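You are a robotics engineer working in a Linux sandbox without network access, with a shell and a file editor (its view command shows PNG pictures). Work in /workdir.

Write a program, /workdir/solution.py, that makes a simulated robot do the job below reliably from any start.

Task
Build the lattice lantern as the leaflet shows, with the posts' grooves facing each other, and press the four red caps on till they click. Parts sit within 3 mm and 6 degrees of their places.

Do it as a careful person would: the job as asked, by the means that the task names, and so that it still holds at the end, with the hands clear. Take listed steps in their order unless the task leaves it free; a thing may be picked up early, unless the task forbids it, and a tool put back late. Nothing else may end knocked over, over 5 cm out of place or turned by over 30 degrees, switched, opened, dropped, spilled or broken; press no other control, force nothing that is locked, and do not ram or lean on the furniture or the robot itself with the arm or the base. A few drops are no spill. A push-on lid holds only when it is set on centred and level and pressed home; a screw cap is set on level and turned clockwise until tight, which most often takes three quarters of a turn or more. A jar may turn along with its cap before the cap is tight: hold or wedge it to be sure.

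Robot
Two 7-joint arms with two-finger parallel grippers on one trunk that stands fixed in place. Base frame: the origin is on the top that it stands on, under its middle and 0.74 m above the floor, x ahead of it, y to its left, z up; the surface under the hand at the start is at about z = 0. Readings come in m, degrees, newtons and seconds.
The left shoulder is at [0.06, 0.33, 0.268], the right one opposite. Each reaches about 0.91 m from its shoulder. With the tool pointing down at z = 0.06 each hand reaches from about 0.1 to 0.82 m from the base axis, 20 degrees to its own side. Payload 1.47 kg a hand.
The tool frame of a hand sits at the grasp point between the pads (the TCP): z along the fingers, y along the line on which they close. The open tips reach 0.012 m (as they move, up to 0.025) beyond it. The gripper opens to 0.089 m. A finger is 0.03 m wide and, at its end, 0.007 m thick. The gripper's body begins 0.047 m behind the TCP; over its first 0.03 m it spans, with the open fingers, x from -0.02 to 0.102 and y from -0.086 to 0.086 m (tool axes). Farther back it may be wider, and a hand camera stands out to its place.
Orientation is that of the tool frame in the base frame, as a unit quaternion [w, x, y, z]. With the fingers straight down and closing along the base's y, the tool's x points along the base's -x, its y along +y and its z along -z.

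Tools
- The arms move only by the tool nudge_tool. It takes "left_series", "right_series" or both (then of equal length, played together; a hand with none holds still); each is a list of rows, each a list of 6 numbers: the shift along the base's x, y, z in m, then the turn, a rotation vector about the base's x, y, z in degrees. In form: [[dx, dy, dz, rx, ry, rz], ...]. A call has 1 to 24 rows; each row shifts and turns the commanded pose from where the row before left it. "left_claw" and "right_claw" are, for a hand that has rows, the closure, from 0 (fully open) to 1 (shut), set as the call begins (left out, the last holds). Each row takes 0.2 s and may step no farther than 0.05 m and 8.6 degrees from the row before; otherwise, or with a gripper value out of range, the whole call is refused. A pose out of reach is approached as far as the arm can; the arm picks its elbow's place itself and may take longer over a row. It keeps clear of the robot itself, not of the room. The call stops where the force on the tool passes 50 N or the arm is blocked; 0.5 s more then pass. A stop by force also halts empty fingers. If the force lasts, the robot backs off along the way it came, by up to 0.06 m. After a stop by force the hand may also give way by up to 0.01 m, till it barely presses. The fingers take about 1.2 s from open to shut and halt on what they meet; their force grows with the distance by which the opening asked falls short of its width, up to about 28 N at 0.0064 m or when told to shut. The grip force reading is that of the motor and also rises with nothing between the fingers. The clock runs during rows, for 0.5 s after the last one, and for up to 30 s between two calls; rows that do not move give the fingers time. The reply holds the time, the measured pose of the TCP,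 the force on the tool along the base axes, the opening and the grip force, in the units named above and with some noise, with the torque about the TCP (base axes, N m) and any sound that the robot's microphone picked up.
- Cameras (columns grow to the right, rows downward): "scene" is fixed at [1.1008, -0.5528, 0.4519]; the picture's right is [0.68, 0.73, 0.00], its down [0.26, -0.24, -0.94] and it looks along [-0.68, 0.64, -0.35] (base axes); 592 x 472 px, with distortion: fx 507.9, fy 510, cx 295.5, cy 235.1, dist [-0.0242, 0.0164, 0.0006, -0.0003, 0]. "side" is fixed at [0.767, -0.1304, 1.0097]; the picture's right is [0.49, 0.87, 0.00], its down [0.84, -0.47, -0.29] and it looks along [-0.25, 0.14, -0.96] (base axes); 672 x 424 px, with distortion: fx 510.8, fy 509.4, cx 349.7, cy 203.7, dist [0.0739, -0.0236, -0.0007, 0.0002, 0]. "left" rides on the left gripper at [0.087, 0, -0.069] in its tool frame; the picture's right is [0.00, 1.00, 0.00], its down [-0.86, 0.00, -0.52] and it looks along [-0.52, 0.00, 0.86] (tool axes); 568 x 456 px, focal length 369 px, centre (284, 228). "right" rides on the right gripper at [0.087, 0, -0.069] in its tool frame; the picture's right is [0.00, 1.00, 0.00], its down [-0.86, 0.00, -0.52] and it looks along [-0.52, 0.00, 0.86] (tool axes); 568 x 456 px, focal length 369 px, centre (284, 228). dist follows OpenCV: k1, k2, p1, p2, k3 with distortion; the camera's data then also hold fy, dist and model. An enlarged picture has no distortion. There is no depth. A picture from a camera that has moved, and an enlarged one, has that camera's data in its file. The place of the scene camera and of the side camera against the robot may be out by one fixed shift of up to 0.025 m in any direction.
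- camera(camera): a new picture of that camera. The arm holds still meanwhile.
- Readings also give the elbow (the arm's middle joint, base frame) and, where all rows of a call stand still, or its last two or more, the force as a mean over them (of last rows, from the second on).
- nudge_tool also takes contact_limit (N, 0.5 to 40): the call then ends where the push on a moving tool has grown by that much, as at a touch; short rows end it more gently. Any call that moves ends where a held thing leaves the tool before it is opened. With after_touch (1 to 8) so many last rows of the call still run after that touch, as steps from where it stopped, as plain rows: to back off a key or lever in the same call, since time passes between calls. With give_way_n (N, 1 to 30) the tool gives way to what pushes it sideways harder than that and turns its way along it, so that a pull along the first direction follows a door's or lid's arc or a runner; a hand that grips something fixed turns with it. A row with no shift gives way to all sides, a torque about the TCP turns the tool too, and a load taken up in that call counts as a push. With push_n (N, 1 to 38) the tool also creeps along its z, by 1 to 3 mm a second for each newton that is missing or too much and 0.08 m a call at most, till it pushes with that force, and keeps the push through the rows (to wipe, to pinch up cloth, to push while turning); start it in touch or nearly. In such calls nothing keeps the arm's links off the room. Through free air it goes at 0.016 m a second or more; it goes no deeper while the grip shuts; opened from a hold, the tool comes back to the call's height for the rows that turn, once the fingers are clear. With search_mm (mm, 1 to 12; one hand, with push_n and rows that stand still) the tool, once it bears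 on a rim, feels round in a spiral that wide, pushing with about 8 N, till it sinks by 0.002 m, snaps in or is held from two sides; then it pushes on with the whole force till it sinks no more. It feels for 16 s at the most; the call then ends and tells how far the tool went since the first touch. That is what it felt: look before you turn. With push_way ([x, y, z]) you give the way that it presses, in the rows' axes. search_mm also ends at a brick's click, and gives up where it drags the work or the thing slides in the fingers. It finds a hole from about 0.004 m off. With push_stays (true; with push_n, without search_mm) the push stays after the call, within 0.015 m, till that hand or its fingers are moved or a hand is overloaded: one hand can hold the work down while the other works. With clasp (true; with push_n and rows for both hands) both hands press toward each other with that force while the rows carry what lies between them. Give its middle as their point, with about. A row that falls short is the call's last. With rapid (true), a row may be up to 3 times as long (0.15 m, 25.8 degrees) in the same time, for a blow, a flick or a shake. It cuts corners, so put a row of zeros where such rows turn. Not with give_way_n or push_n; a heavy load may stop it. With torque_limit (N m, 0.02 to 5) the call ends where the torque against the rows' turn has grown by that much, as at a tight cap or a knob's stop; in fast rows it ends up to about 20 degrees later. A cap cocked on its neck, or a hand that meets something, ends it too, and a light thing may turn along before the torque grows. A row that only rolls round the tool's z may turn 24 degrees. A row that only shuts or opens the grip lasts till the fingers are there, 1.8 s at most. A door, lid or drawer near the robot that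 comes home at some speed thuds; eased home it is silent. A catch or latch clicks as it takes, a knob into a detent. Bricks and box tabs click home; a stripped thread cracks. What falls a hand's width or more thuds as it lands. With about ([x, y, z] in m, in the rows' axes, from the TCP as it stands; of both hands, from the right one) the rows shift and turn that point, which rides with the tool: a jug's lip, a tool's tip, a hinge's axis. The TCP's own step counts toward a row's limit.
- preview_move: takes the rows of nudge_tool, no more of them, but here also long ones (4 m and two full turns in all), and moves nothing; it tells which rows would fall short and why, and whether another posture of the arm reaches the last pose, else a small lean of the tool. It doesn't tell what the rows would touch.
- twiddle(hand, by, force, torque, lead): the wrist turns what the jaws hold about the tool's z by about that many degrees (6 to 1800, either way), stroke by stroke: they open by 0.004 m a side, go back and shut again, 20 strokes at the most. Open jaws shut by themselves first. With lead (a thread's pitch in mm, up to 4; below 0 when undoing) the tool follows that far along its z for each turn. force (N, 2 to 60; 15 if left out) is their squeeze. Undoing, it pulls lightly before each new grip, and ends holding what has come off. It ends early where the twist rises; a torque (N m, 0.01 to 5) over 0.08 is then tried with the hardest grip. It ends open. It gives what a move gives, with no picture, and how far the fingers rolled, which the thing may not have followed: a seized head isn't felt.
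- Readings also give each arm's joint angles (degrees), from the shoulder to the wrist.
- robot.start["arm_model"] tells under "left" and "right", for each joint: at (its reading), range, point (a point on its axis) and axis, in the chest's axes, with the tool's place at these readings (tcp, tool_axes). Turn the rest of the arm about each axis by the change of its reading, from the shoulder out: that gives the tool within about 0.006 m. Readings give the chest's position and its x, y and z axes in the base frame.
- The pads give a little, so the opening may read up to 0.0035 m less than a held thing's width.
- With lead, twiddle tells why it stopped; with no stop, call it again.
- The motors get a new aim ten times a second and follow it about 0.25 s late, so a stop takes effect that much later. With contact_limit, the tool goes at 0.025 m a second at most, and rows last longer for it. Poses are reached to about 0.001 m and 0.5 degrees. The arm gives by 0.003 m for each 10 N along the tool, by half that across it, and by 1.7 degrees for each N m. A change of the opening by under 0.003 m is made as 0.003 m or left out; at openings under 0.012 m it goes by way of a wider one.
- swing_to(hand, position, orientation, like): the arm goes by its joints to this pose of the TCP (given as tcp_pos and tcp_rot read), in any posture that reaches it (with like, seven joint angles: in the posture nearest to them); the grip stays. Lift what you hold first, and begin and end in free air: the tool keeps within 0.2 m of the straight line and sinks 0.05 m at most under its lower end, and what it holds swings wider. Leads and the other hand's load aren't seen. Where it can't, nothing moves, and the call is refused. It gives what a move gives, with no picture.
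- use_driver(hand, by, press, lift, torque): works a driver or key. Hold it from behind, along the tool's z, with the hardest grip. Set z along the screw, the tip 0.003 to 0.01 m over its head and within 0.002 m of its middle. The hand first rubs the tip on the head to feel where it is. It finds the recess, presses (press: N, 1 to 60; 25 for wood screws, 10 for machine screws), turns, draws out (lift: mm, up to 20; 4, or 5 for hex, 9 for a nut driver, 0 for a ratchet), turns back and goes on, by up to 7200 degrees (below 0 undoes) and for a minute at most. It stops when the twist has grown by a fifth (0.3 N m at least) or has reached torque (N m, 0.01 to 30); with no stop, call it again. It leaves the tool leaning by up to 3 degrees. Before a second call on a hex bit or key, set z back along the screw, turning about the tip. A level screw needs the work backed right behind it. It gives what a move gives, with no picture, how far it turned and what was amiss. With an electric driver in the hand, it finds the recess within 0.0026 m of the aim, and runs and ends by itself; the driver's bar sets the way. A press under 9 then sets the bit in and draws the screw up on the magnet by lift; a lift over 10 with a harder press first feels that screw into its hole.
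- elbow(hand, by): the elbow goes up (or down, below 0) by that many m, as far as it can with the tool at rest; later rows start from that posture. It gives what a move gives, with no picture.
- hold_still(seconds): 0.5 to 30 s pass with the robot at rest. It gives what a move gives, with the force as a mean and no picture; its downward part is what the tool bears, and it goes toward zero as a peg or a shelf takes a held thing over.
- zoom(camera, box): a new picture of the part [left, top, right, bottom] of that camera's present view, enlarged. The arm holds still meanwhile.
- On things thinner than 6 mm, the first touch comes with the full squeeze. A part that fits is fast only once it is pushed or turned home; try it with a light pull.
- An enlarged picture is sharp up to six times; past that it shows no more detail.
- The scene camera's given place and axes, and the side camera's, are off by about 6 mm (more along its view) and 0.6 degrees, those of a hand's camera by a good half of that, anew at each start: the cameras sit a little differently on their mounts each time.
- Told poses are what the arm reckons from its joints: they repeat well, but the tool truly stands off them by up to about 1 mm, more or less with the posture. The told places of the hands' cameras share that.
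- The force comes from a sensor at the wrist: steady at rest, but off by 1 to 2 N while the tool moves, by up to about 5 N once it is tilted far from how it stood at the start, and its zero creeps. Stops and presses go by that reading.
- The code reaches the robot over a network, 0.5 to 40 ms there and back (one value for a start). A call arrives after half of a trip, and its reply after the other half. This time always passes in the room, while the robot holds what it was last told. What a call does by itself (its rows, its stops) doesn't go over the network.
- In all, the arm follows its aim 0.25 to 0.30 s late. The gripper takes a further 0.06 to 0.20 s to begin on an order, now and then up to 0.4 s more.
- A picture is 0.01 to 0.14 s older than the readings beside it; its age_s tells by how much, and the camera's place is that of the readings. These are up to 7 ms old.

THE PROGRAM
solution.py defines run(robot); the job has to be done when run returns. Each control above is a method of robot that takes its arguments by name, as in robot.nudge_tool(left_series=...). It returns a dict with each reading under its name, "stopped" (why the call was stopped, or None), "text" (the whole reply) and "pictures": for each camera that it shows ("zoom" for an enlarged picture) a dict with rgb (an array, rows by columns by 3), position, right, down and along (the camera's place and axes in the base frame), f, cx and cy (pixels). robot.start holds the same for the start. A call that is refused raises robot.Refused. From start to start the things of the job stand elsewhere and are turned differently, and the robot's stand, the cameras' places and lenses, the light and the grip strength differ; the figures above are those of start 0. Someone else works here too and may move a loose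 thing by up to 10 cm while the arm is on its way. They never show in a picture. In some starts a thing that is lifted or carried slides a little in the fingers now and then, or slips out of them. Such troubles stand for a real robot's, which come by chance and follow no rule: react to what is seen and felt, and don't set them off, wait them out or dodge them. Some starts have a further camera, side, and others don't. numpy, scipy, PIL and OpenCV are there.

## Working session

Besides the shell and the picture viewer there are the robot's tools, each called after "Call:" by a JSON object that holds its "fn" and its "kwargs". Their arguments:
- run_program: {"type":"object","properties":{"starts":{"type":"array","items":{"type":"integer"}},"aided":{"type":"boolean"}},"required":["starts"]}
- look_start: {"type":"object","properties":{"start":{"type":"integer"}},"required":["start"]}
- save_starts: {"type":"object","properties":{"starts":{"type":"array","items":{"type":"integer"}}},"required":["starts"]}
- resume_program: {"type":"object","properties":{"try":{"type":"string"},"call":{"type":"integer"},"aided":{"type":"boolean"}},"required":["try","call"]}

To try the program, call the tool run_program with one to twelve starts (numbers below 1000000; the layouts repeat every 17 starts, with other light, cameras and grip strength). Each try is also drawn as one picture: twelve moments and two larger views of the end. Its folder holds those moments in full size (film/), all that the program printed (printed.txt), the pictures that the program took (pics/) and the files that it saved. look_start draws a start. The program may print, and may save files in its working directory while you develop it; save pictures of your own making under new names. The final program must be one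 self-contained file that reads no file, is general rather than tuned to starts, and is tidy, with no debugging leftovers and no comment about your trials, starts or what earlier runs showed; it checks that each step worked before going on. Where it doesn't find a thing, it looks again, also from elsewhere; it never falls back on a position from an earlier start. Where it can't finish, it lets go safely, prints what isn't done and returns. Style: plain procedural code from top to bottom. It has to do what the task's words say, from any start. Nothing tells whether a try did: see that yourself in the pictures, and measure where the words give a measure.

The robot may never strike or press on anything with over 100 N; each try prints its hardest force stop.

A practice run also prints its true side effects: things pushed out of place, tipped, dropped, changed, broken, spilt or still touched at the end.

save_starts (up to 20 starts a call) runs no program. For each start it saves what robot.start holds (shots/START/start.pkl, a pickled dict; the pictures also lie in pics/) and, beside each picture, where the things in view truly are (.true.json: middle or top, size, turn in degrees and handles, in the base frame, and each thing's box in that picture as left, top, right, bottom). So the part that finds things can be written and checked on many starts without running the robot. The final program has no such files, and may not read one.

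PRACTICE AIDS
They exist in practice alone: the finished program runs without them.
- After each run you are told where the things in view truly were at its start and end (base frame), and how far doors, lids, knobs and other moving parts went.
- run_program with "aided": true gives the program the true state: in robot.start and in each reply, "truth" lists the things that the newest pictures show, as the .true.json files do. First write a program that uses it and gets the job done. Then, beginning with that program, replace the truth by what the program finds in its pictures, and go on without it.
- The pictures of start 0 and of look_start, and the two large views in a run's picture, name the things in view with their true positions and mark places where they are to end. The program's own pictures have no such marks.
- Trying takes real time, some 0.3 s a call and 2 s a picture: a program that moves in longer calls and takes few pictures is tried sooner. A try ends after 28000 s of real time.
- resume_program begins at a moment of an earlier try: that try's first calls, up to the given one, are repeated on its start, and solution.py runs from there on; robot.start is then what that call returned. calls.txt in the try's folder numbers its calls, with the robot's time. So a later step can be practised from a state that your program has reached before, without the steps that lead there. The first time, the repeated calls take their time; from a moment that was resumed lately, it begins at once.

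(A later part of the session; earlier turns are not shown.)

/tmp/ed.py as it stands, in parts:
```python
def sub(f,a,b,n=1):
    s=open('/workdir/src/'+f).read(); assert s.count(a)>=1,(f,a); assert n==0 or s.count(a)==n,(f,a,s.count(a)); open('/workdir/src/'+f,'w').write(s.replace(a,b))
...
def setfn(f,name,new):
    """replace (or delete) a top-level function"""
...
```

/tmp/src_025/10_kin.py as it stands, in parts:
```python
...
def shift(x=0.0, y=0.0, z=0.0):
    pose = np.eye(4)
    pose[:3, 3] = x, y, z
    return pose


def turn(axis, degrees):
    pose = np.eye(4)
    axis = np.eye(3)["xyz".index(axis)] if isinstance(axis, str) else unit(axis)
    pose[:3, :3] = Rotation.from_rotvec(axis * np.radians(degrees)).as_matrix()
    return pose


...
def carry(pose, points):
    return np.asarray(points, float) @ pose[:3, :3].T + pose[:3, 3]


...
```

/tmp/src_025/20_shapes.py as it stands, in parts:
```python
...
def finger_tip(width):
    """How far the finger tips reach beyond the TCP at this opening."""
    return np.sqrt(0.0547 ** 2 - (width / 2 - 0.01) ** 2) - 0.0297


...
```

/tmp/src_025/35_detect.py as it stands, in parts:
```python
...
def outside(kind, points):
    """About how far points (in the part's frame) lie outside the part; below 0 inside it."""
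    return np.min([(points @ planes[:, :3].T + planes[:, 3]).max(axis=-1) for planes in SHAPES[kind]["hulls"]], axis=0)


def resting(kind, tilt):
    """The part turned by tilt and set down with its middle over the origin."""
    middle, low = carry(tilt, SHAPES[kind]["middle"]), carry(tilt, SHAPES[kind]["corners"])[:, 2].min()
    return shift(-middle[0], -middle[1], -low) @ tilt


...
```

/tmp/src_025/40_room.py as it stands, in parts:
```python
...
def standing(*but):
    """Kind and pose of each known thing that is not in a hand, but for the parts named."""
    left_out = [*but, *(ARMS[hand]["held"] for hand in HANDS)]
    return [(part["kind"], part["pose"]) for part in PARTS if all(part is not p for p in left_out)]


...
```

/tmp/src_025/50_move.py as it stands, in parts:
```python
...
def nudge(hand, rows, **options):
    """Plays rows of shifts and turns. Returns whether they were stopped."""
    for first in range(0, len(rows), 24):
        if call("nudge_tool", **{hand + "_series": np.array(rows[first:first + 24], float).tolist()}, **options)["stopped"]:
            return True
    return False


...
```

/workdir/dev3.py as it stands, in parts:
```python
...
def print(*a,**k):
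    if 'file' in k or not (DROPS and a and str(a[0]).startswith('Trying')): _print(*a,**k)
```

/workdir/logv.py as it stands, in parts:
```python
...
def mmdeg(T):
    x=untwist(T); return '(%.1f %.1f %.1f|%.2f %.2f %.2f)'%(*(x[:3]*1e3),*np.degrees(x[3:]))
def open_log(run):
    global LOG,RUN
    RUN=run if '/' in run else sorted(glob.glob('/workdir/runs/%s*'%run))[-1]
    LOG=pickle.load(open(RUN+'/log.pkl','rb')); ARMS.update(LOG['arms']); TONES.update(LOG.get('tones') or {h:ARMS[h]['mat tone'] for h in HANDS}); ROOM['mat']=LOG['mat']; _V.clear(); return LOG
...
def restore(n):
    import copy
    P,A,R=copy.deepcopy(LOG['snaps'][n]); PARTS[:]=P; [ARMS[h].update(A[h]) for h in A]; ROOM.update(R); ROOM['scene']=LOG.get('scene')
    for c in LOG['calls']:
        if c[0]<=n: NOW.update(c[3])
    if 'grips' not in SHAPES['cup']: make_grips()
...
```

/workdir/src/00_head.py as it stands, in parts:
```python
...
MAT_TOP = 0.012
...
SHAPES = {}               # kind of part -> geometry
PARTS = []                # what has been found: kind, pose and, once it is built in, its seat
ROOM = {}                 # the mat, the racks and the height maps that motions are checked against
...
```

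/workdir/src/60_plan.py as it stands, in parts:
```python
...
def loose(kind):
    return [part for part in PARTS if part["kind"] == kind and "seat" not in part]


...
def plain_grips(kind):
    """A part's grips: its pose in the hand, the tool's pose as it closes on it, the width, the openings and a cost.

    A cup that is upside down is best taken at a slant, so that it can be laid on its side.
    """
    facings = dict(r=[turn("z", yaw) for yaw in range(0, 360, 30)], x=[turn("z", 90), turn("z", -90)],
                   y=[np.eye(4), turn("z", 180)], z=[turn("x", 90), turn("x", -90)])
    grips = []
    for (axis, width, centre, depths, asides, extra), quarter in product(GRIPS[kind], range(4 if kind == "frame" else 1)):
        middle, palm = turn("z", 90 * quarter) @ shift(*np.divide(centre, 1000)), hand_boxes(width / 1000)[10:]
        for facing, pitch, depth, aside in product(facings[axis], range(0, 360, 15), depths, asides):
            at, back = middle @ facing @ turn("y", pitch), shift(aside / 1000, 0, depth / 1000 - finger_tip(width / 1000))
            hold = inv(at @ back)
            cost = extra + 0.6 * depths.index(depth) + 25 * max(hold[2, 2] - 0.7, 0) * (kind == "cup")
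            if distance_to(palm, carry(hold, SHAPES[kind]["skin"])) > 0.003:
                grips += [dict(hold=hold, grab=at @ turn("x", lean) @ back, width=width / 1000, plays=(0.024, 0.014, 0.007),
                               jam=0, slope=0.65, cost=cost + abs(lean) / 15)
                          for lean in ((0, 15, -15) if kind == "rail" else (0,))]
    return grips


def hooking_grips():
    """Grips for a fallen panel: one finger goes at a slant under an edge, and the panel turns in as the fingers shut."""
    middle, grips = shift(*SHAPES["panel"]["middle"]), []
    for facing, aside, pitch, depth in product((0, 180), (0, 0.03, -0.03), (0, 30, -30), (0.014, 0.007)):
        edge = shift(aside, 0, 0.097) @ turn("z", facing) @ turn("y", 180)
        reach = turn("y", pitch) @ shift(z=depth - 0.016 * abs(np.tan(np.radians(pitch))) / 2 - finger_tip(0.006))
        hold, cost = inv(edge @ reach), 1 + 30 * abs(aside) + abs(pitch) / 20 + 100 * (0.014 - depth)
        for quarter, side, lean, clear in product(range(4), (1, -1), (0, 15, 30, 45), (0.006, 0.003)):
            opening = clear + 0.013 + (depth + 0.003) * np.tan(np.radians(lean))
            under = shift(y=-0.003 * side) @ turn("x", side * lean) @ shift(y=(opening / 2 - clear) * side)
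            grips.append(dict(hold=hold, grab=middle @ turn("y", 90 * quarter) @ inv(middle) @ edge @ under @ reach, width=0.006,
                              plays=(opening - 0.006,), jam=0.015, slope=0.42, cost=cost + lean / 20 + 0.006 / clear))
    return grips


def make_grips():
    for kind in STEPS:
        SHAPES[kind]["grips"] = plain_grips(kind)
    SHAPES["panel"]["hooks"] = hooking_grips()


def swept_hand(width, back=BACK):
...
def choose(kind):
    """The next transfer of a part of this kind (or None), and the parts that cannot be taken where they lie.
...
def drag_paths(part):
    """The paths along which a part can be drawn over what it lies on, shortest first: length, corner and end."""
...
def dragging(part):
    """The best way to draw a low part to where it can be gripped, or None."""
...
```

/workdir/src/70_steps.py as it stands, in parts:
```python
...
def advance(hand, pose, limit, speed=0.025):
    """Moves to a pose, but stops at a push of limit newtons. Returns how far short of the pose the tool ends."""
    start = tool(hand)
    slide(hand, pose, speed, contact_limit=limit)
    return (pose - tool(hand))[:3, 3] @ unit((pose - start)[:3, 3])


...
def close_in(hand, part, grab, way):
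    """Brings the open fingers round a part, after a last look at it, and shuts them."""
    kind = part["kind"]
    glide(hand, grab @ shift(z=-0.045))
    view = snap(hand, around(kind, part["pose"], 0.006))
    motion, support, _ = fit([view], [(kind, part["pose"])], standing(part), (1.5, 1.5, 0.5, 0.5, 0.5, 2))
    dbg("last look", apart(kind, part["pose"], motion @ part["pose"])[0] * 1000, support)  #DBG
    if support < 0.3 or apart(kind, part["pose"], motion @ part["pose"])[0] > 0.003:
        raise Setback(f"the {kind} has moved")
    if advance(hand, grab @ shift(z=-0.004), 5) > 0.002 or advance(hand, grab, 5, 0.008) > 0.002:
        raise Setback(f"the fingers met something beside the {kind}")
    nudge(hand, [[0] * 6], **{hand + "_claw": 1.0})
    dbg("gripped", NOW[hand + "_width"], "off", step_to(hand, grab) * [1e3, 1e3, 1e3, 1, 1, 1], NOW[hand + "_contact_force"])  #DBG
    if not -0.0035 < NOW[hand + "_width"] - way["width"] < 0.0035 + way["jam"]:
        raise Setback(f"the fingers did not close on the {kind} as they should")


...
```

View /workdir/v/a.png

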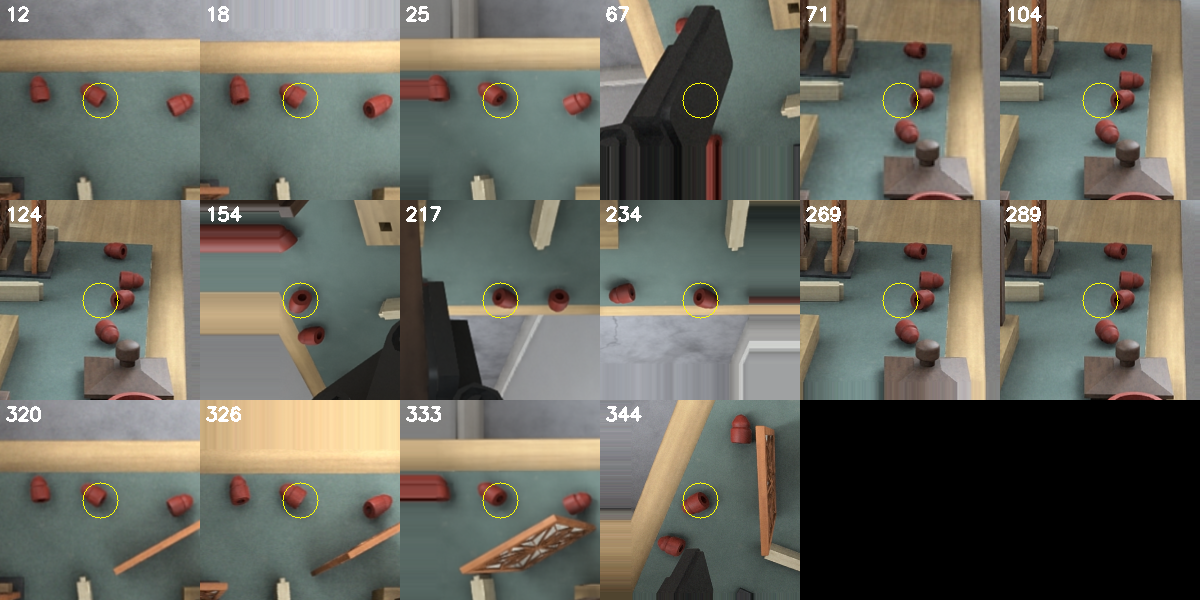

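```bash
cd /workdir && cat > /tmp/e2.py <<'EOF'
exec(open('/tmp/ed.py').read())
setfn('60_plan.py','hooking_grips','''
def hooking_grips():
    """Grips for a fallen panel: one finger goes at a slant under an edge, and the panel turns in as the fingers shut.

    Where the gap is low, the finger comes down beside the edge and then scoops under it.
    """
    middle, grips = shift(*SHAPES["panel"]["middle"]), []
    slants = ((0, 0), (15, 0), (30, 0), (45, 0), (30, 0.007), (45, 0.007))
    for facing, aside, pitch, depth in product((0, 180), (0, 0.03, -0.03), (0, 30, -30), (0.014, 0.008, 0.005)):
        edge = shift(aside, 0, 0.097) @ turn("z", facing) @ turn("y", 180)
        reach = turn("y", pitch) @ shift(z=depth - 0.016 * abs(np.tan(np.radians(pitch))) / 2 - finger_tip(0.006))
        hold, cost = inv(edge @ reach), 30 * abs(aside) + abs(pitch) / 20 + 0.025 / depth
        for quarter, side, (lean, scoop) in product(range(4), (1, -1), slants):
            clear = 0.006 - scoop * np.sin(np.radians(lean))
            opening = clear + 0.013 + (depth + 0.003) * np.tan(np.radians(lean))
            under = shift(0, -0.003 * side, -scoop) @ turn("x", side * lean) @ shift(y=(opening / 2 - clear) * side)
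            at = middle @ turn("y", 90 * quarter) @ inv(middle) @ edge
            grips.append(dict(hold=hold, grab=at @ under @ reach, scoop=scoop * at[:3, 2], width=0.006,
                              plays=(opening - 0.006,), jam=0.015, slope=0.42, cost=cost + lean / 20 + 50 * scoop))
    return grips
''')
sub('60_plan.py','''                               jam=0, slope=0.65, cost=cost + abs(lean) / 15)''','''                               scoop=np.zeros(3), jam=0, slope=0.65, cost=cost + abs(lean) / 15)''')
sub('70_steps.py','''    nudge(hand, [[0] * 6], **{hand + "_claw": 1.0})
''','''    if way["scoop"].any():
        advance(hand, shift(*part["pose"][:3, :3] @ way["scoop"]) @ grab, 4, 0.008)
    nudge(hand, [[0] * 6], **{hand + "_claw": 1.0})
''')
EOF
python /tmp/e2.py; cat > /tmp/t16.py <<'EOF'
exec(open('/workdir/logv.py').read())
import time
def dbg(*a): pass
for run,k in (('027_start94',523),('027_start88',742)):
    L=open_log(run); k=min(s for s in L['snaps'] if s>=k); restore(k); make_grips()
    PARTS[:]=[p for p in PARTS if p['kind'] not in('cup','candle')]
    p=loose('panel')[0]; print(run,k,'mat',mmdeg(ROOM['mat']),carry(inv(ROOM['mat']),carry(p['pose'],SHAPES['panel']['middle']))*1e3)
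    t=time.time(); w,st=choose('panel'); print('choose',w and (w['hand'],w['cost'],w['scoop']),time.time()-t)
    ps=drag_paths(p); print(len(ps),np.array([q[2][:2] for q in ps]).min(0),np.array([q[2][:2] for q in ps]).max(0))
    t=time.time(); d=dragging(p); print('drag',d and (d['hand'],d['path'],d['cost']),time.time()-t)
    home=p['pose'].copy(); rng=np.random.default_rng(1)
    if run.endswith('94'):
      for i in range(14):
        while 1:
            p['pose']=ROOM['mat']@shift(rng.uniform(-.13,.13),rng.uniform(-.25,.35),MAT_TOP)@turn('z',rng.uniform(0,90))@resting('panel',turn('x',90))
            if all(outside(kk,carry(inv(q)@p['pose'],SHAPES['panel']['skin'])).min()>0.001 for kk,q in standing(p)): break
        t=time.time(); w,st=choose('panel'); d=None if w else dragging(p)
        print((carry(inv(ROOM['mat']),carry(p['pose'],SHAPES['panel']['middle']))[:2]*1e3).round(), 'grip' if w else d and (d['hand'],(d['path'][1][:2]*1e3).round(),round(d['cost'],1)),round(time.time()-t))
EOF
python /tmp/t16.py
```

```text
027_start94 523 mat (465.8 20.7 0.0|0.00 0.00 -0.25) [122.02 192.77  15.07]
choose None 0.22142481803894043
26 [-0.04 -0.02] [0.03 0.02]
drag None 16.685890674591064
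[120. 185.] None 16
[ 121. -160.] None 16
[123. 215.] ('left', array([ 16., -40.]), np.float64(15.7)) 18
[  90. -175.] None 17
[118. 228.] None 16
[  85. -213.] None 23
[120. 202.] None 24
[  87. -219.] None 5
[101. 190.] None 21
[ 128. -224.] ('right', array([18., 60.]), np.float64(17.3)) 25
[125. 189.] ('left', array([ 20., -20.]), np.float64(15.4)) 18
[116. 233.] None 22
[  95. -162.] ('right', array([52., -0.]), np.float64(16.5)) 19
[119. 232.] None 18
027_start88 742 mat (464.6 20.5 0.0|0.00 0.00 0.00) [  70.25 -121.15   20.16]
choose None 1.621363639831543
82 [ 0.   -0.12] [0.08 0.  ]
drag ('right', (array([ 0.  , -0.02,  0.  ]), array([ 0.04, -0.02,  0.  ])), np.float64(11.313109827214987)) 50.85751509666443
```

```bash
cd /workdir && ls && cat build.sh final.sh && wc -l src/*.py && ls runs | tail -20
```

```text
__pycache__
build.sh
dev2.py
dev3.py
devlib.py
ends.py
final.sh
logv.py
mont.py
mounts007.pkl
off.py
pics
rect.py
runs
shots
simplan.py
solution.py
src
start0
story.sh
v
#!/bin/sh
# ./build.sh ['extra python line']
cd /workdir; cat src/*.py dev3.py > solution.py; echo "${1:-}" >> solution.py; python -m py_compile solution.py && wc -l solution.py
#!/bin/sh
cd /workdir; cat src/*.py | grep -v '#DBG' | python -c "import sys; sys.stdout.write(sys.stdin.read().rstrip('\n')+'\n')" > solution.py; python -m py_compile solution.py && wc -l solution.py; grep -n 'dbg\|DBG\|mmdeg' solution.py; python -m pyflakes solution.py 2>/dev/null; awk 'length>130' solution.py | wc -l
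    93 src/00_head.py
   133 src/10_kin.py
   157 src/20_shapes.py
   161 src/30_fit.py
   275 src/35_detect.py
   152 src/40_room.py
   133 src/50_move.py
   228 src/55_look.py
   322 src/60_plan.py
   181 src/65_measure.py
   249 src/70_steps.py
   115 src/80_run.py
  2199 total
022_start56
022_start62
023_start51
023_start58
023_start62
023_start66
024_start68
024_start70
024_start72
024_start81
025_start103
025_start108
026_start68
026_start70
026_start72
026_start81
027_start83
027_start86
027_start88
027_start94
```

```bash
cd /workdir && cat src/00_head.py src/10_kin.py src/20_shapes.py
```

```text
"""Builds the lattice lantern of the leaflet with two arms and their hand cameras.

Each part is found by its colour, measured by fitting its edges to two close pictures, gripped, measured again in
the hand, felt into its seat and checked there. Poses are 4 x 4 matrices in the base frame; lengths are in metres
and angles in degrees unless said otherwise.
"""
from contextlib import contextmanager, suppress
from itertools import dropwhile, product, takewhile

import cv2
import numpy as np
from numpy.linalg import inv, norm
from scipy.ndimage import maximum_filter, uniform_filter
from scipy.optimize import least_squares, linear_sum_assignment
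from scipy.spatial import ConvexHull, KDTree
from scipy.spatial.transform import Rotation

HANDS = ("left", "right")
ELBOW_BENT = 44           # joint 4 stays above this; with the arm straighter, the elbow wanders
FULL_OPENING = 0.0888
REST = np.array([-33, -33, 30, 80, 16, 105, -10])      # of the left arm; the right one is its mirror image
BACK = 0.09               # the hand looks at a part from this far behind its grip
HOVER = 0.055             # a held part waits this far above its seat's mouth
SAG = 0.025               # a held part may have slid down this far in the fingers
RELEASE = 0.006           # the fingers open by at least this much to let go
DETOUR = 20               # what laying a part down on the way costs in a plan
STIFFNESS = 3300          # newtons for each metre that the arm gives
MAT_TOP = 0.012
MAT_HALF = np.array([0.165, 0.4])
TABLE = np.array([[-0.3, -0.47], [0.19, 0.46]])      # about the mat's middle: where a part's middle is safe on the table
WALLS = (0.70, 0.65)      # from the mat's middle to the window sills behind it and to its left

COUNTS = dict(base=1, frame=1, post=4, panel=4, leaflet=1, roof=1, cup=1, rail=4, candle=1, cap=4)
ROUND = ("cup", "candle", "cap")
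LEANING = (4, 4, 5, 20, 20, 12)     # how far off (mm, degrees) a part may be that leans on something
SURE, LIKELY = 0.5, 1.2             # the costs up to which a fit to the pictures is trusted, and believed

# How a part is shifted (x, y) and turned when it lands on its seat's rim, in units of the seat's play. Each is also
# tried the opposite way. One row for each new measurement.
TRIALS = [[(0, 1, 0), (1, 0, 0)], [(0, 1, 1), (0, 1, -1), (0, 2, 0)], [(1, 1, 0), (1, -1, 0), (0, 0, 1)],
          [(2, 0, 0), (0, 2, 1), (0, 2, -1)]]

# The leaflet's steps. For each: the first seat in the base's frame (the others are quarter turns of it), how deep the
# seat is, how far the part may drop into it, the turn that leaves the part as it was, and what it is fitted to.
STEPS = dict(cup=dict(at=(0, 0, 0.026), depth=0.008, play=0.0012, drop=0.004, same=30, host="base"),
             candle=dict(at=(0, 0, 0.039), depth=0.011, play=0.0015, drop=0.008, same=30, host="cup"),
             post=dict(at=(-0.054, -0.054, 0.026), depth=0.019, play=0.0012, drop=0, same=360, host="base"),
             panel=dict(at=(0, -0.054, 0.026), depth=0.118, play=0.0007, drop=0.032, same=180, host="post"),
             rail=dict(at=(0, -0.054, 0.123), depth=0.021, play=0.0007, drop=0.012, same=180, host="post"),
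             frame=dict(at=(0, 0, 0.144), depth=0.021, play=0.0015, drop=0, same=90, host="post"),
             cap=dict(at=(-0.054, -0.054, 0.154), depth=0.011, play=0.0012, drop=0.006, same=15, host="post"),
             roof=dict(at=(0, 0, 0.146), depth=0.008, play=0.002, drop=0, same=90, host="frame"))

# Where parts are gripped, in mm: the axis that the fingers close along (r: any radius), the width there, the point
# between the pads, how far the tips reach past that point, how far to a side the pads may sit, and the grip's cost.
GRIPS = dict(cup=[("r", 50.8, (0, 0, 18), (12, 7), (0,), 0), ("r", 50.8, (0, 0, 14), (5,), (10, -10), 3)],
             candle=[("r", 38, (0, 0, 25), (10, 6), (0,), 0)],
             post=[(axis, 20, (0, 0, z), (14, 8, 0, -4), (0,), (92 - z) / 15) for z in (92, 59, 26) for axis in "xy"],
             panel=[("y", 6, (0, 0, 86), (24, 11), (0,), 0)],
             rail=[("y", 12.8, (x, 0, 12), (9, 6), (0,), abs(x) / 40) for x in (0, 24, -24)]
             + [("z", 20, (x, 0, 10), (4.4, 1), (0,), abs(x) / 40) for x in (0, 24, -24)],
             frame=[("y", 42, (0, 55, 5), (3.3,), (0,), 0)],
             cap=[("r", 20.4, (0, 0, 8), (8, 5), (0, 10, -10), 0)],
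             roof=[("r", 20.8, (0, 0, 36), (9,), (0,), 0)])

STAR = np.r_[np.eye(3), -np.eye(3)]
TOLD_MOUNT = np.array([[0, -0.8559, -0.5171, 0.087], [1, 0, 0, 0], [0, -0.5171, 0.8559, -0.069], [0, 0, 0, 1]])

# Balls that cover the left arm: its link, and the place from the shoulder with all joints at zero.
BALL = 0.05
ARM_BALLS = np.array([[0, 0, -0.056, 0], [1, 0, -0.055, 0.06], [1, 0, -0.04, 0.13], [1, 0, 0, 0.12], [1, 0, 0, 0.19],
                      [2, 0.02, 0, 0.25], [2, 0.053, 0.05, 0.293], [2, 0.053, -0.05, 0.293], [3, 0.02, 0.04, 0.35],
                      [3, 0.02, -0.04, 0.35], [3, -0.015, 0, 0.41], [3, -0.025, 0, 0.48], [4, -0.025, 0, 0.56],
                      [4, -0.025, 0.05, 0.635], [4, -0.025, -0.05, 0.635], [5, -0.06, 0, 0.65], [5, -0.1, 0, 0.66]])

# Colours as log(red / green), log(blue / green) and log brightness, less the mat's: in light, in shade, tolerance.
COLOURS = dict(mat=((0.0, 0.0, 0.3), (0.02, 0.0, -0.8), 0.06),
               white=((0.17, 0.01, 1.0), (0.135, -0.04, -0.2), 0.045),
               maple=((0.18, -0.05, 1.0), (0.225, -0.165, -0.1), 0.058),
               oak=((0.285, -0.23, 0.6), (0.33, -0.33, -0.6), 0.06),
               walnut=((0.28, -0.04, -0.1), (0.44, -0.19, -1.3), 0.08),
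               cherry=((0.51, -0.25, 0.3), (0.59, -0.36, -0.9), 0.09),
               lattice=((0.16, 0.0, 0.6), (0.47, -0.19, -0.2), 0.06),
               red=((0.7, -0.02, 0.1), (1.15, -0.14, -1.2), 0.17))

ARMS = {}                 # hand -> kinematic model, camera mount and what it holds
TONES = {}                # camera -> the mat's colour as it sees it
SHAPES = {}               # kind of part -> geometry
PARTS = []                # what has been found: kind, pose and, once it is built in, its seat
ROOM = {}                 # the mat, the racks and the height maps that motions are checked against
NOW = {}                  # the robot and its newest readings


# ---------------------------------------------------------------- poses (4 x 4 matrices, metres, degrees)

def unit(v):
    v = np.asarray(v, float)
    return v / np.maximum(np.linalg.norm(v, axis=-1, keepdims=True), 1e-12)


def shift(x=0.0, y=0.0, z=0.0):
    pose = np.eye(4)
    pose[:3, 3] = x, y, z
    return pose


def turn(axis, degrees):
    pose = np.eye(4)
    axis = np.eye(3)["xyz".index(axis)] if isinstance(axis, str) else unit(axis)
    pose[:3, :3] = Rotation.from_rotvec(axis * np.radians(degrees)).as_matrix()
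    return pose


def twist(step):
    """The pose that shifts by step[:3] and turns by the rotation vector step[3:] (radians)."""
    pose = shift(*step[:3])
    pose[:3, :3] = Rotation.from_rotvec(step[3:]).as_matrix()
    return pose


def untwist(pose):
    return np.r_[pose[:3, 3], Rotation.from_matrix(pose[:3, :3]).as_rotvec()]


def carry(pose, points):
    return np.asarray(points, float) @ pose[:3, :3].T + pose[:3, 3]


def gap(a, b):
    """Distance and angle between two poses."""
    step = untwist(inv(a) @ b)
    return norm(step[:3]), np.degrees(norm(step[3:]))


def heading(pose):
    return np.degrees(np.arctan2(pose[1, 0], pose[0, 0]))


def pointing(yaw, pitch=0.0):
    """Fingers down and the camera looking towards yaw; a pitch above 0 lifts the camera over the fingers."""
    return turn("z", yaw) @ turn("y", 180 + pitch)


# ---------------------------------------------------------------- the arms' kinematics

def chain(arm, joints):
    """For each row of joint angles: the motions of the seven links, then the tool's pose."""
    angles = np.radians(np.atleast_2d(joints))
    links = np.empty((len(angles), 8, 4, 4))
    pose = np.eye(4)
    for j, cross in enumerate(arm["cross"]):
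        a = angles[:, j, None, None]
        pose = pose @ (np.eye(4) + np.sin(a) * cross + (1 - np.cos(a)) * (cross @ cross))
        links[:, j] = pose
    links[:, 7] = pose @ arm["tool"]
    return links


def screws(axis, point):
    cross = np.zeros((7, 4, 4))
    cross[:, :3, :3] = np.cross(np.eye(3), axis[:, None])
    cross[:, :3, 3] = np.cross(point, axis)
    return cross


def read_arm(start, hand):
    """The arm's model in the base frame, restated for all joints at zero and counted about +y and +z."""
    told = start["arm_model"][hand]
    chest = shift(*start["chest position"])
    chest[:3, :3] = np.transpose(start["chest axes"])
    tcp = shift(*told["tcp"])
    tcp[:3, :3] = Rotation.from_matrix(np.transpose(told["tool_axes"])).as_matrix()
    point, axis = carry(chest, told["point"]), unit(told["axis"]) @ chest[:3, :3].T
    links = chain(dict(cross=screws(axis, point), tool=chest @ tcp), -np.array(told["at"]))[0]
    point = np.array([carry(links[j], point[j]) for j in range(7)])
    axis = np.einsum("jab,jb->ja", links[:7, :3, :3], axis)
    sign = np.sign(axis.sum(axis=1))
    axis *= sign[:, None]
    side = 1 if hand == "left" else -1
    return dict(sign=sign, range=np.sort(told["range"] * sign[:, None]), tool=links[7], point=point, axis=axis,
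                cross=screws(axis, point), side=side, rest=REST * side ** np.arange(1, 8),
                balls=ARM_BALLS[:, 1:] * [1, side, 1] + point[0])


def first_guess(hand, poses, roll, wrist_side):
    """Elbow-up joint angles for each tool pose, with the upper arm rolled and the wrist bent to one side."""
    arm = ARMS[hand]
    wrist = poses[:, :3, 3] - 0.25 * poses[:, :3, 2] - arm["point"][0]
    joints = np.tile([0.0, 10, roll, 100, 0, 0, 0], (len(poses), 1))
    joints[:, 0] = np.degrees(np.arctan2(wrist[:, 1], wrist[:, 0])) - 0.8 * roll
    rest = np.swapaxes(chain(arm, joints)[:, 3, :3, :3], 1, 2) @ poses[:, :3, :3] @ arm["tool"][:3, :3].T
    joints[:, 4] = np.degrees(np.arctan2(wrist_side * rest[:, 1, 2], wrist_side * rest[:, 0, 2]))
    joints[:, 5] = np.degrees(np.arccos(np.clip(rest[:, 2, 2], -1, 1))) * wrist_side
    joints[:, 6] = np.degrees(np.arctan2(wrist_side * rest[:, 2, 1], -wrist_side * rest[:, 2, 0]))
    return (solve_arm(hand, poses, joints)[0] + 180) % 360 - 180


def solve_arm(hand, poses, guess):
    """Joint angles near a guess for each tool pose, and the degrees left to the nearest limit (below 0: no reach)."""
    arm = ARMS[hand]
    poses = np.reshape(poses, (-1, 4, 4))
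    joints = np.array(np.broadcast_to(guess, (len(poses), 7)), float)
    free = [0, 1, 3, 4, 5, 6]
    unsolved = np.arange(len(poses))
    for _ in range(16):
        links = chain(arm, joints[unsolved])
        reached, goal = links[:, 7], poses[unsolved]
        error = np.c_[goal[:, :3, 3] - reached[:, :3, 3],
                      0.3 * Rotation.from_matrix(goal[:, :3, :3] @ np.swapaxes(reached[:, :3, :3], 1, 2)).as_rotvec()]
        far = norm(error, axis=1) > 1e-4
        unsolved, links, error = unsolved[far], links[far], error[far]
        if not len(unsolved):
            break
        axes = np.einsum("njab,jb->nja", links[:, :7, :3, :3], arm["axis"])
        points = np.einsum("njab,jb->nja", links[:, :7, :3, :3], arm["point"]) + links[:, :7, :3, 3]
        slopes = np.concatenate([np.cross(axes, links[:, 7:, :3, 3] - points), 0.3 * axes], axis=2)[:, free]
        step = np.linalg.solve(slopes @ np.swapaxes(slopes, 1, 2) + 1e-4 * np.eye(6), slopes @ error[..., None])[..., 0]
        step *= np.minimum(1, 0.35 / np.abs(step).max(axis=1, keepdims=True))
        joints[np.ix_(unsolved, free)] += np.degrees(step)
    spare = np.minimum(joints - arm["range"][:, 0], arm["range"][:, 1] - joints).min(axis=1) - 8
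    spare = np.min([spare, joints[:, 1] + 60, joints[:, 3] - ELBOW_BENT, 160 - joints[:, 3],
                    np.abs(joints[:, 5]) - 12], axis=0)
    spare[unsolved] = -1
    return joints, spare


# ---------------------------------------------------------------- shapes of the parts (given in mm)

def square(hx, hy=None, x=0, y=0):
    return np.array([[1, 1], [-1, 1], [-1, -1], [1, -1]]) * [hx, hy or hx] + [x, y]


def disc(r, x=0, y=0):
    a = np.arange(32) * np.pi / 16
    return np.c_[x + r * np.cos(a), y + r * np.sin(a)]


def loft(*levels):
    """Rings of corners (height, outline), from the bottom up."""
    return np.array([np.c_[ring, np.full(len(ring), z)] for z, ring in levels], float) / 1000


def prism(ring, bottom, top):
    return loft((bottom, ring), (top, ring))


def lathe(*profile):
    return loft(*[(z, disc(r)) for z, r in profile])


def edges(rings, skip=()):
    """Rows of (start, end, the two faces' normals); a clockwise outline is a hole. Skips the rings named."""
    ahead = np.roll(rings, -1, axis=1)
    sides = unit(np.cross(ahead[:-1] - rings[:-1], rings[1:] - rings[:-1]))
    up = np.broadcast_to([0.0, 0, 1], rings[:1].shape)
    faces = np.concatenate([-up, sides, up])
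    level = np.stack([rings, ahead, faces[:-1], faces[1:]], axis=2)
    upright = np.stack([rings[:-1], rings[1:], np.roll(sides, 1, axis=1), sides], axis=2)
    return np.concatenate([np.delete(level, list(skip), axis=0), upright]).reshape(-1, 4, 3)


def rim(ring, bottom, top, level=1):
    """The edge of a hole's mouth: at its top (level 1) or bottom (0)."""
    return edges(prism(ring[::-1], bottom, top), skip=[1 - level])[:len(ring)]


def hull(corners):
    """The planes (normal, offset) that bound a convex body."""
    return np.unique(ConvexHull(corners.reshape(-1, 3)).equations.round(6) + 0.0, axis=0)


def skin(rings, spacing):
    """Points all over a convex loft."""
    corners = rings.reshape(-1, 3)
    points = []
    for a, b, c in corners[ConvexHull(corners).simplices]:
        n = int(max(norm(b - a), norm(c - a), norm(c - b)) / spacing * 2) + 1
        i, j = np.triu_indices(n + 1)
        points.append(a + np.outer(i / n, b - a) + np.outer(1 - j / n, c - a))
    points = np.concatenate([corners] + points)
    return points[np.unique(np.round(points / spacing), axis=0, return_index=True)[1]]


def border(half, bottom, top):
    """Points round an upright rectangle that faces x."""
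    corners = np.array([[0, half, bottom], [0, half, top], [0, -half, top], [0, -half, bottom]]) / 1000
    return np.linspace(corners, np.roll(corners, 1, axis=0), 12, endpoint=False).reshape(-1, 3)


def shape(bodies, lines=None, rounding=0.0, colour=None):
    """A part: convex bodies that hide and block things, and points along the edges that a camera sees."""
    lines = np.concatenate([edges(b) for b in bodies] if lines is None else lines)
    length = norm(lines[:, 1] - lines[:, 0], axis=1)
    count = np.ceil(length / max(0.001, length.max() / 100)).astype(int)
    line = np.repeat(np.arange(len(lines)), count)
    part_way = np.concatenate([(np.arange(n) + 0.5) / n for n in count])
    corners = np.concatenate([b.reshape(-1, 3) for b in bodies])
    middle = (corners.min(axis=0) + corners.max(axis=0)) / 2
    return dict(point=lines[line, 0] + part_way[:, None] * (lines[line, 1] - lines[line, 0]),
                way=((lines[:, 1] - lines[:, 0]) / count[:, None])[line], faces=lines[line, 2:],
                sharp=np.einsum("ij,ij->i", lines[line, 2], lines[line, 3]) < 0.8,
                rounding=rounding / 1000, colour=colour, bodies=bodies, corners=corners, middle=middle,
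                radius=norm(corners - middle, axis=1).max(),
                hulls=[hull(b[:, ::2] if b.shape[1] > 16 else b) for b in bodies],
                skin=np.concatenate([skin(b, max(0.004, length.max() / 30)) for b in bodies]))


def make_shapes():
    corners = square(54)
    base, peg = prism(square(76), 0, 26), lathe((26, 5), (32.8, 5), (34, 3.9))
    bars = [prism(square(*b), 0, 10) for b in ((76, 21, 0, 55), (76, 21, 0, -55), (21, 34, 55, 0), (21, 34, -55, 0))]
    section = np.array([[10, 10], [3.7, 10], [3.7, 5], [-3.7, 5], [-3.7, 10], [-10, 10],
                        [-10, -10], [10, -10], [10, -3.7], [5, -3.7], [5, 3.7], [10, 3.7]])
    tenon = loft((-19, square(3.7)), (-16.5, square(5)), (0, square(5)))
    pin = lathe((118, 4), (136.5, 4), (139, 2.4))
    plan = np.array([[48.5, 3], [43.7, 3], [43.7, 6.4], [-43.7, 6.4], [-43.7, 3], [-48.5, 3]])
    bowl, foot = lathe((3, 19.8), (11.5, 25.4), (24, 25.4)), lathe((0, 19.8), (3, 19.8))
    wax, flame = lathe((0, 17.8), (1.5, 19), (30, 19), (31.7, 18.4), (32.7, 17.2), (33, 16)), lathe((33, 3.3), (37, 4.5), (49, 0.8))
    collar = lathe((0, 9.3), (1.8, 10.2), (13, 10.2), (15, 8.3))
    dome = lathe((15, 8.3), (18, 8.9), (21, 7.8), (25, 5.3), (27, 2.5), (27.5, 0.8))
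    plug = loft((0, square(31.3)), (2.5, square(33.3)), (8, square(33.3)))
    hip = loft((8, square(39)), (12, square(39)), (23.2, square(11)))
    neck, knob = lathe((23.2, 7), (28, 7)), lathe((28, 7), (30, 10.4), (41.5, 10.4), (45, 6))
    board, lean = prism(square(1.5, 210, -1.5), 2, 315), turn("y", -28.7)
    SHAPES.update(
        base=shape([base, peg], [edges(base)] + [rim(square(5.2, 5.2, *c), 0, 26) for c in corners], 0.4, "oak"),
        frame=shape(bars, [edges(prism(square(76), 0, 10)), rim(square(34), 0, 10), rim(square(34), 0, 10, 0)]
                    + [rim(disc(4.75, *c), 0, 10) for c in corners], 0.4, "oak"),
        post=shape([prism(square(10), 0, 118), tenon, pin],
                   [edges(prism(section, 0, 118)), edges(tenon, [1, 2]), edges(pin, [0, 1])], 0.4, "walnut"),
        panel=shape([prism(square(48.5, 3), 0, 97)], None, 0.5, "cherry"),
        rail=shape([prism(square(43.7, 6.4), 0, 20), prism(square(48.5, 3), 0, 20)],
                   [edges(prism(np.r_[plan, -plan], 0, 20))], 0.7, "maple"),
        cup=shape([bowl, foot], [edges(bowl, [0]), edges(foot, [1]), rim(disc(19.8), 0, 24), rim(disc(5.8), 0, 9, 0)], 0.4, "red"),
        candle=shape([wax, flame], [edges(wax, [3, 4, 5]), edges(flame, [0, 1])], 0.0, "white"),
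        cap=shape([collar, dome], [edges(collar, [2]), edges(dome, [0, 5]), rim(disc(4.5), 0, 9, 0)], 0.0, "red"),
        roof=shape([hip, plug, neck, knob], [edges(hip), edges(plug, [1, 2]), edges(knob, [0, 1, 2, 3])], 0.0, "walnut"),
        leaflet=shape([carry(lean, board)], [carry(lean, edges(board))], 0.0, "white"))
    SHAPES["leaflet"].update(inner=carry(lean, border(202, 10, 307)), beside=carry(lean, border(222, -12, 327)))
    SHAPES["candle"].update(middle=np.array([0, 0, 0.0165]), radius=0.033)
    SHAPES["panel"].update(inner=carry(turn("z", 90), border(45.5, 3, 94)))
    up, side, lying = np.eye(4), turn("x", 90), turn("y", 90)
    rests = dict(base=[(up, 90, 0)], frame=[(up, 90, 0)], post=[(up, 1, 0), (lying, 360, 0.2)],
                 panel=[(turn("z", 90), 1, 0), (side, 90, 0.3)], rail=[(up, 180, 0), (side, 180, 0.05)],
                 cup=[(up, 1, 0), (side @ side, 1, 0.1), (lying, 360, 0.1)], candle=[(up, 1, 0), (lying, 360, 0.1)],
                 cap=[(lying, 360, 0), (up, 1, 0.1)], roof=[(up, 90, 0), (turn("y", 135), 360, 0.2)],
                 leaflet=[(up, 360, 0)])
    for kind, form in SHAPES.items():
        tilt, yaw = 1 if kind == "base" else 3 if kind in ("frame", "post", "panel") else 9, 18 if kind in ROUND else 4
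        form.update(rests=rests[kind], doubt=(3, 3, 4, tilt, tilt, yaw) if kind != "leaflet" else (10, 10, 2, 1, 1, 3))
    SHAPES["groove"] = shape(SHAPES["post"]["bodies"], [edges(prism(section, 0, 118), [0])[[8, 9, 10, 20, 23]]], 0.4, "walnut")
    SHAPES["ends"] = shape(SHAPES["post"]["bodies"], [edges(tenon, [2]), edges(pin, [0, 1])], 0.4, "walnut")
    SHAPES["post rack"] = shape([prism(square(27, 16), 0, 23), prism(square(30, 39), 0, 4)])
    SHAPES["panel rack"] = shape([prism(square(15, 41), 0, 24), prism(square(24, 52), 0, 4)])


def finger_tip(width):
    """How far the finger tips reach beyond the TCP at this opening."""
    return np.sqrt(0.0547 ** 2 - (width / 2 - 0.01) ** 2) - 0.0297


def hand_boxes(width):
    """The gripper at this opening as boxes (low corner, high corner) in the tool frame; the pads come first."""
    y, z = width / 2, finger_tip(width)
    sides = [([-0.016, y, z - 0.040], [0.016, y + 0.007, z]),
             ([-0.010, y, z - 0.040], [0.010, y + 0.0135, z - 0.009]),
             ([-0.014, y + 0.001, -0.050], [0.014, y + 0.022, z - 0.038]),
             ([-0.010, y + 0.001, -0.055], [0.010, y + 0.037, z - 0.050]),
             ([-0.008, 0.040, -0.090], [0.008, 0.054 + 0.74 * y, z - 0.060])]
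    boxes = [box for low, high in sides
             for box in ((low, high), ([low[0], -high[1], low[2]], [high[0], -low[1], high[2]]))]
    return np.array(boxes + [([-0.029, -0.053, -0.085], [0.029, 0.053, -0.045]),
                             ([-0.039, -0.052, -0.190], [0.039, 0.052, -0.085]),
                             ([-0.058, -0.017, -0.120], [-0.030, 0.017, -0.075]),
                             ([0.071, -0.015, -0.098], [0.112, 0.015, -0.060]),
                             ([0.030, -0.006, -0.128], [0.090, 0.006, -0.085])])


def box_corners(boxes):
    pick = np.array(list(np.ndindex(2, 2, 2)))
    return boxes[:, pick, np.arange(3)]
```

```bash
cd /workdir && ./build.sh 'MAXSET=15' && cat story.sh && tail -5 solution.py
```

```text
2324 solution.py
#!/bin/sh
# short story of each try of a batch
for d in /workdir/runs/$1*; do echo "== ${d##*/}"; grep 'TEST\|SETBACK\|LAY DOWN\|DRAG\|seated\|KNOCKED\|STOPPED\|NEAR\|pressed' $d/dbg.txt | grep -v 'test drop' | sed -e 's/ [0-9]*s\]/]/' -e 's/ seated \([a-z]*\).*/ +\1/' -e 's/SETBACK //' -e 's/the [a-z]* has left the fingers/left/' -e 's/ pressed \([a-z]*\).*/ p/' -e 's/\.[0-9]*\([ |)]\)/\1/g' | cut -c1-${2:-70} | tr '\n' ' '; echo; done
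    return r
_print=print
def print(*a,**k):
    if 'file' in k or not (DROPS and a and str(a[0]).startswith('Trying')): _print(*a,**k)
MAXSET=15
```

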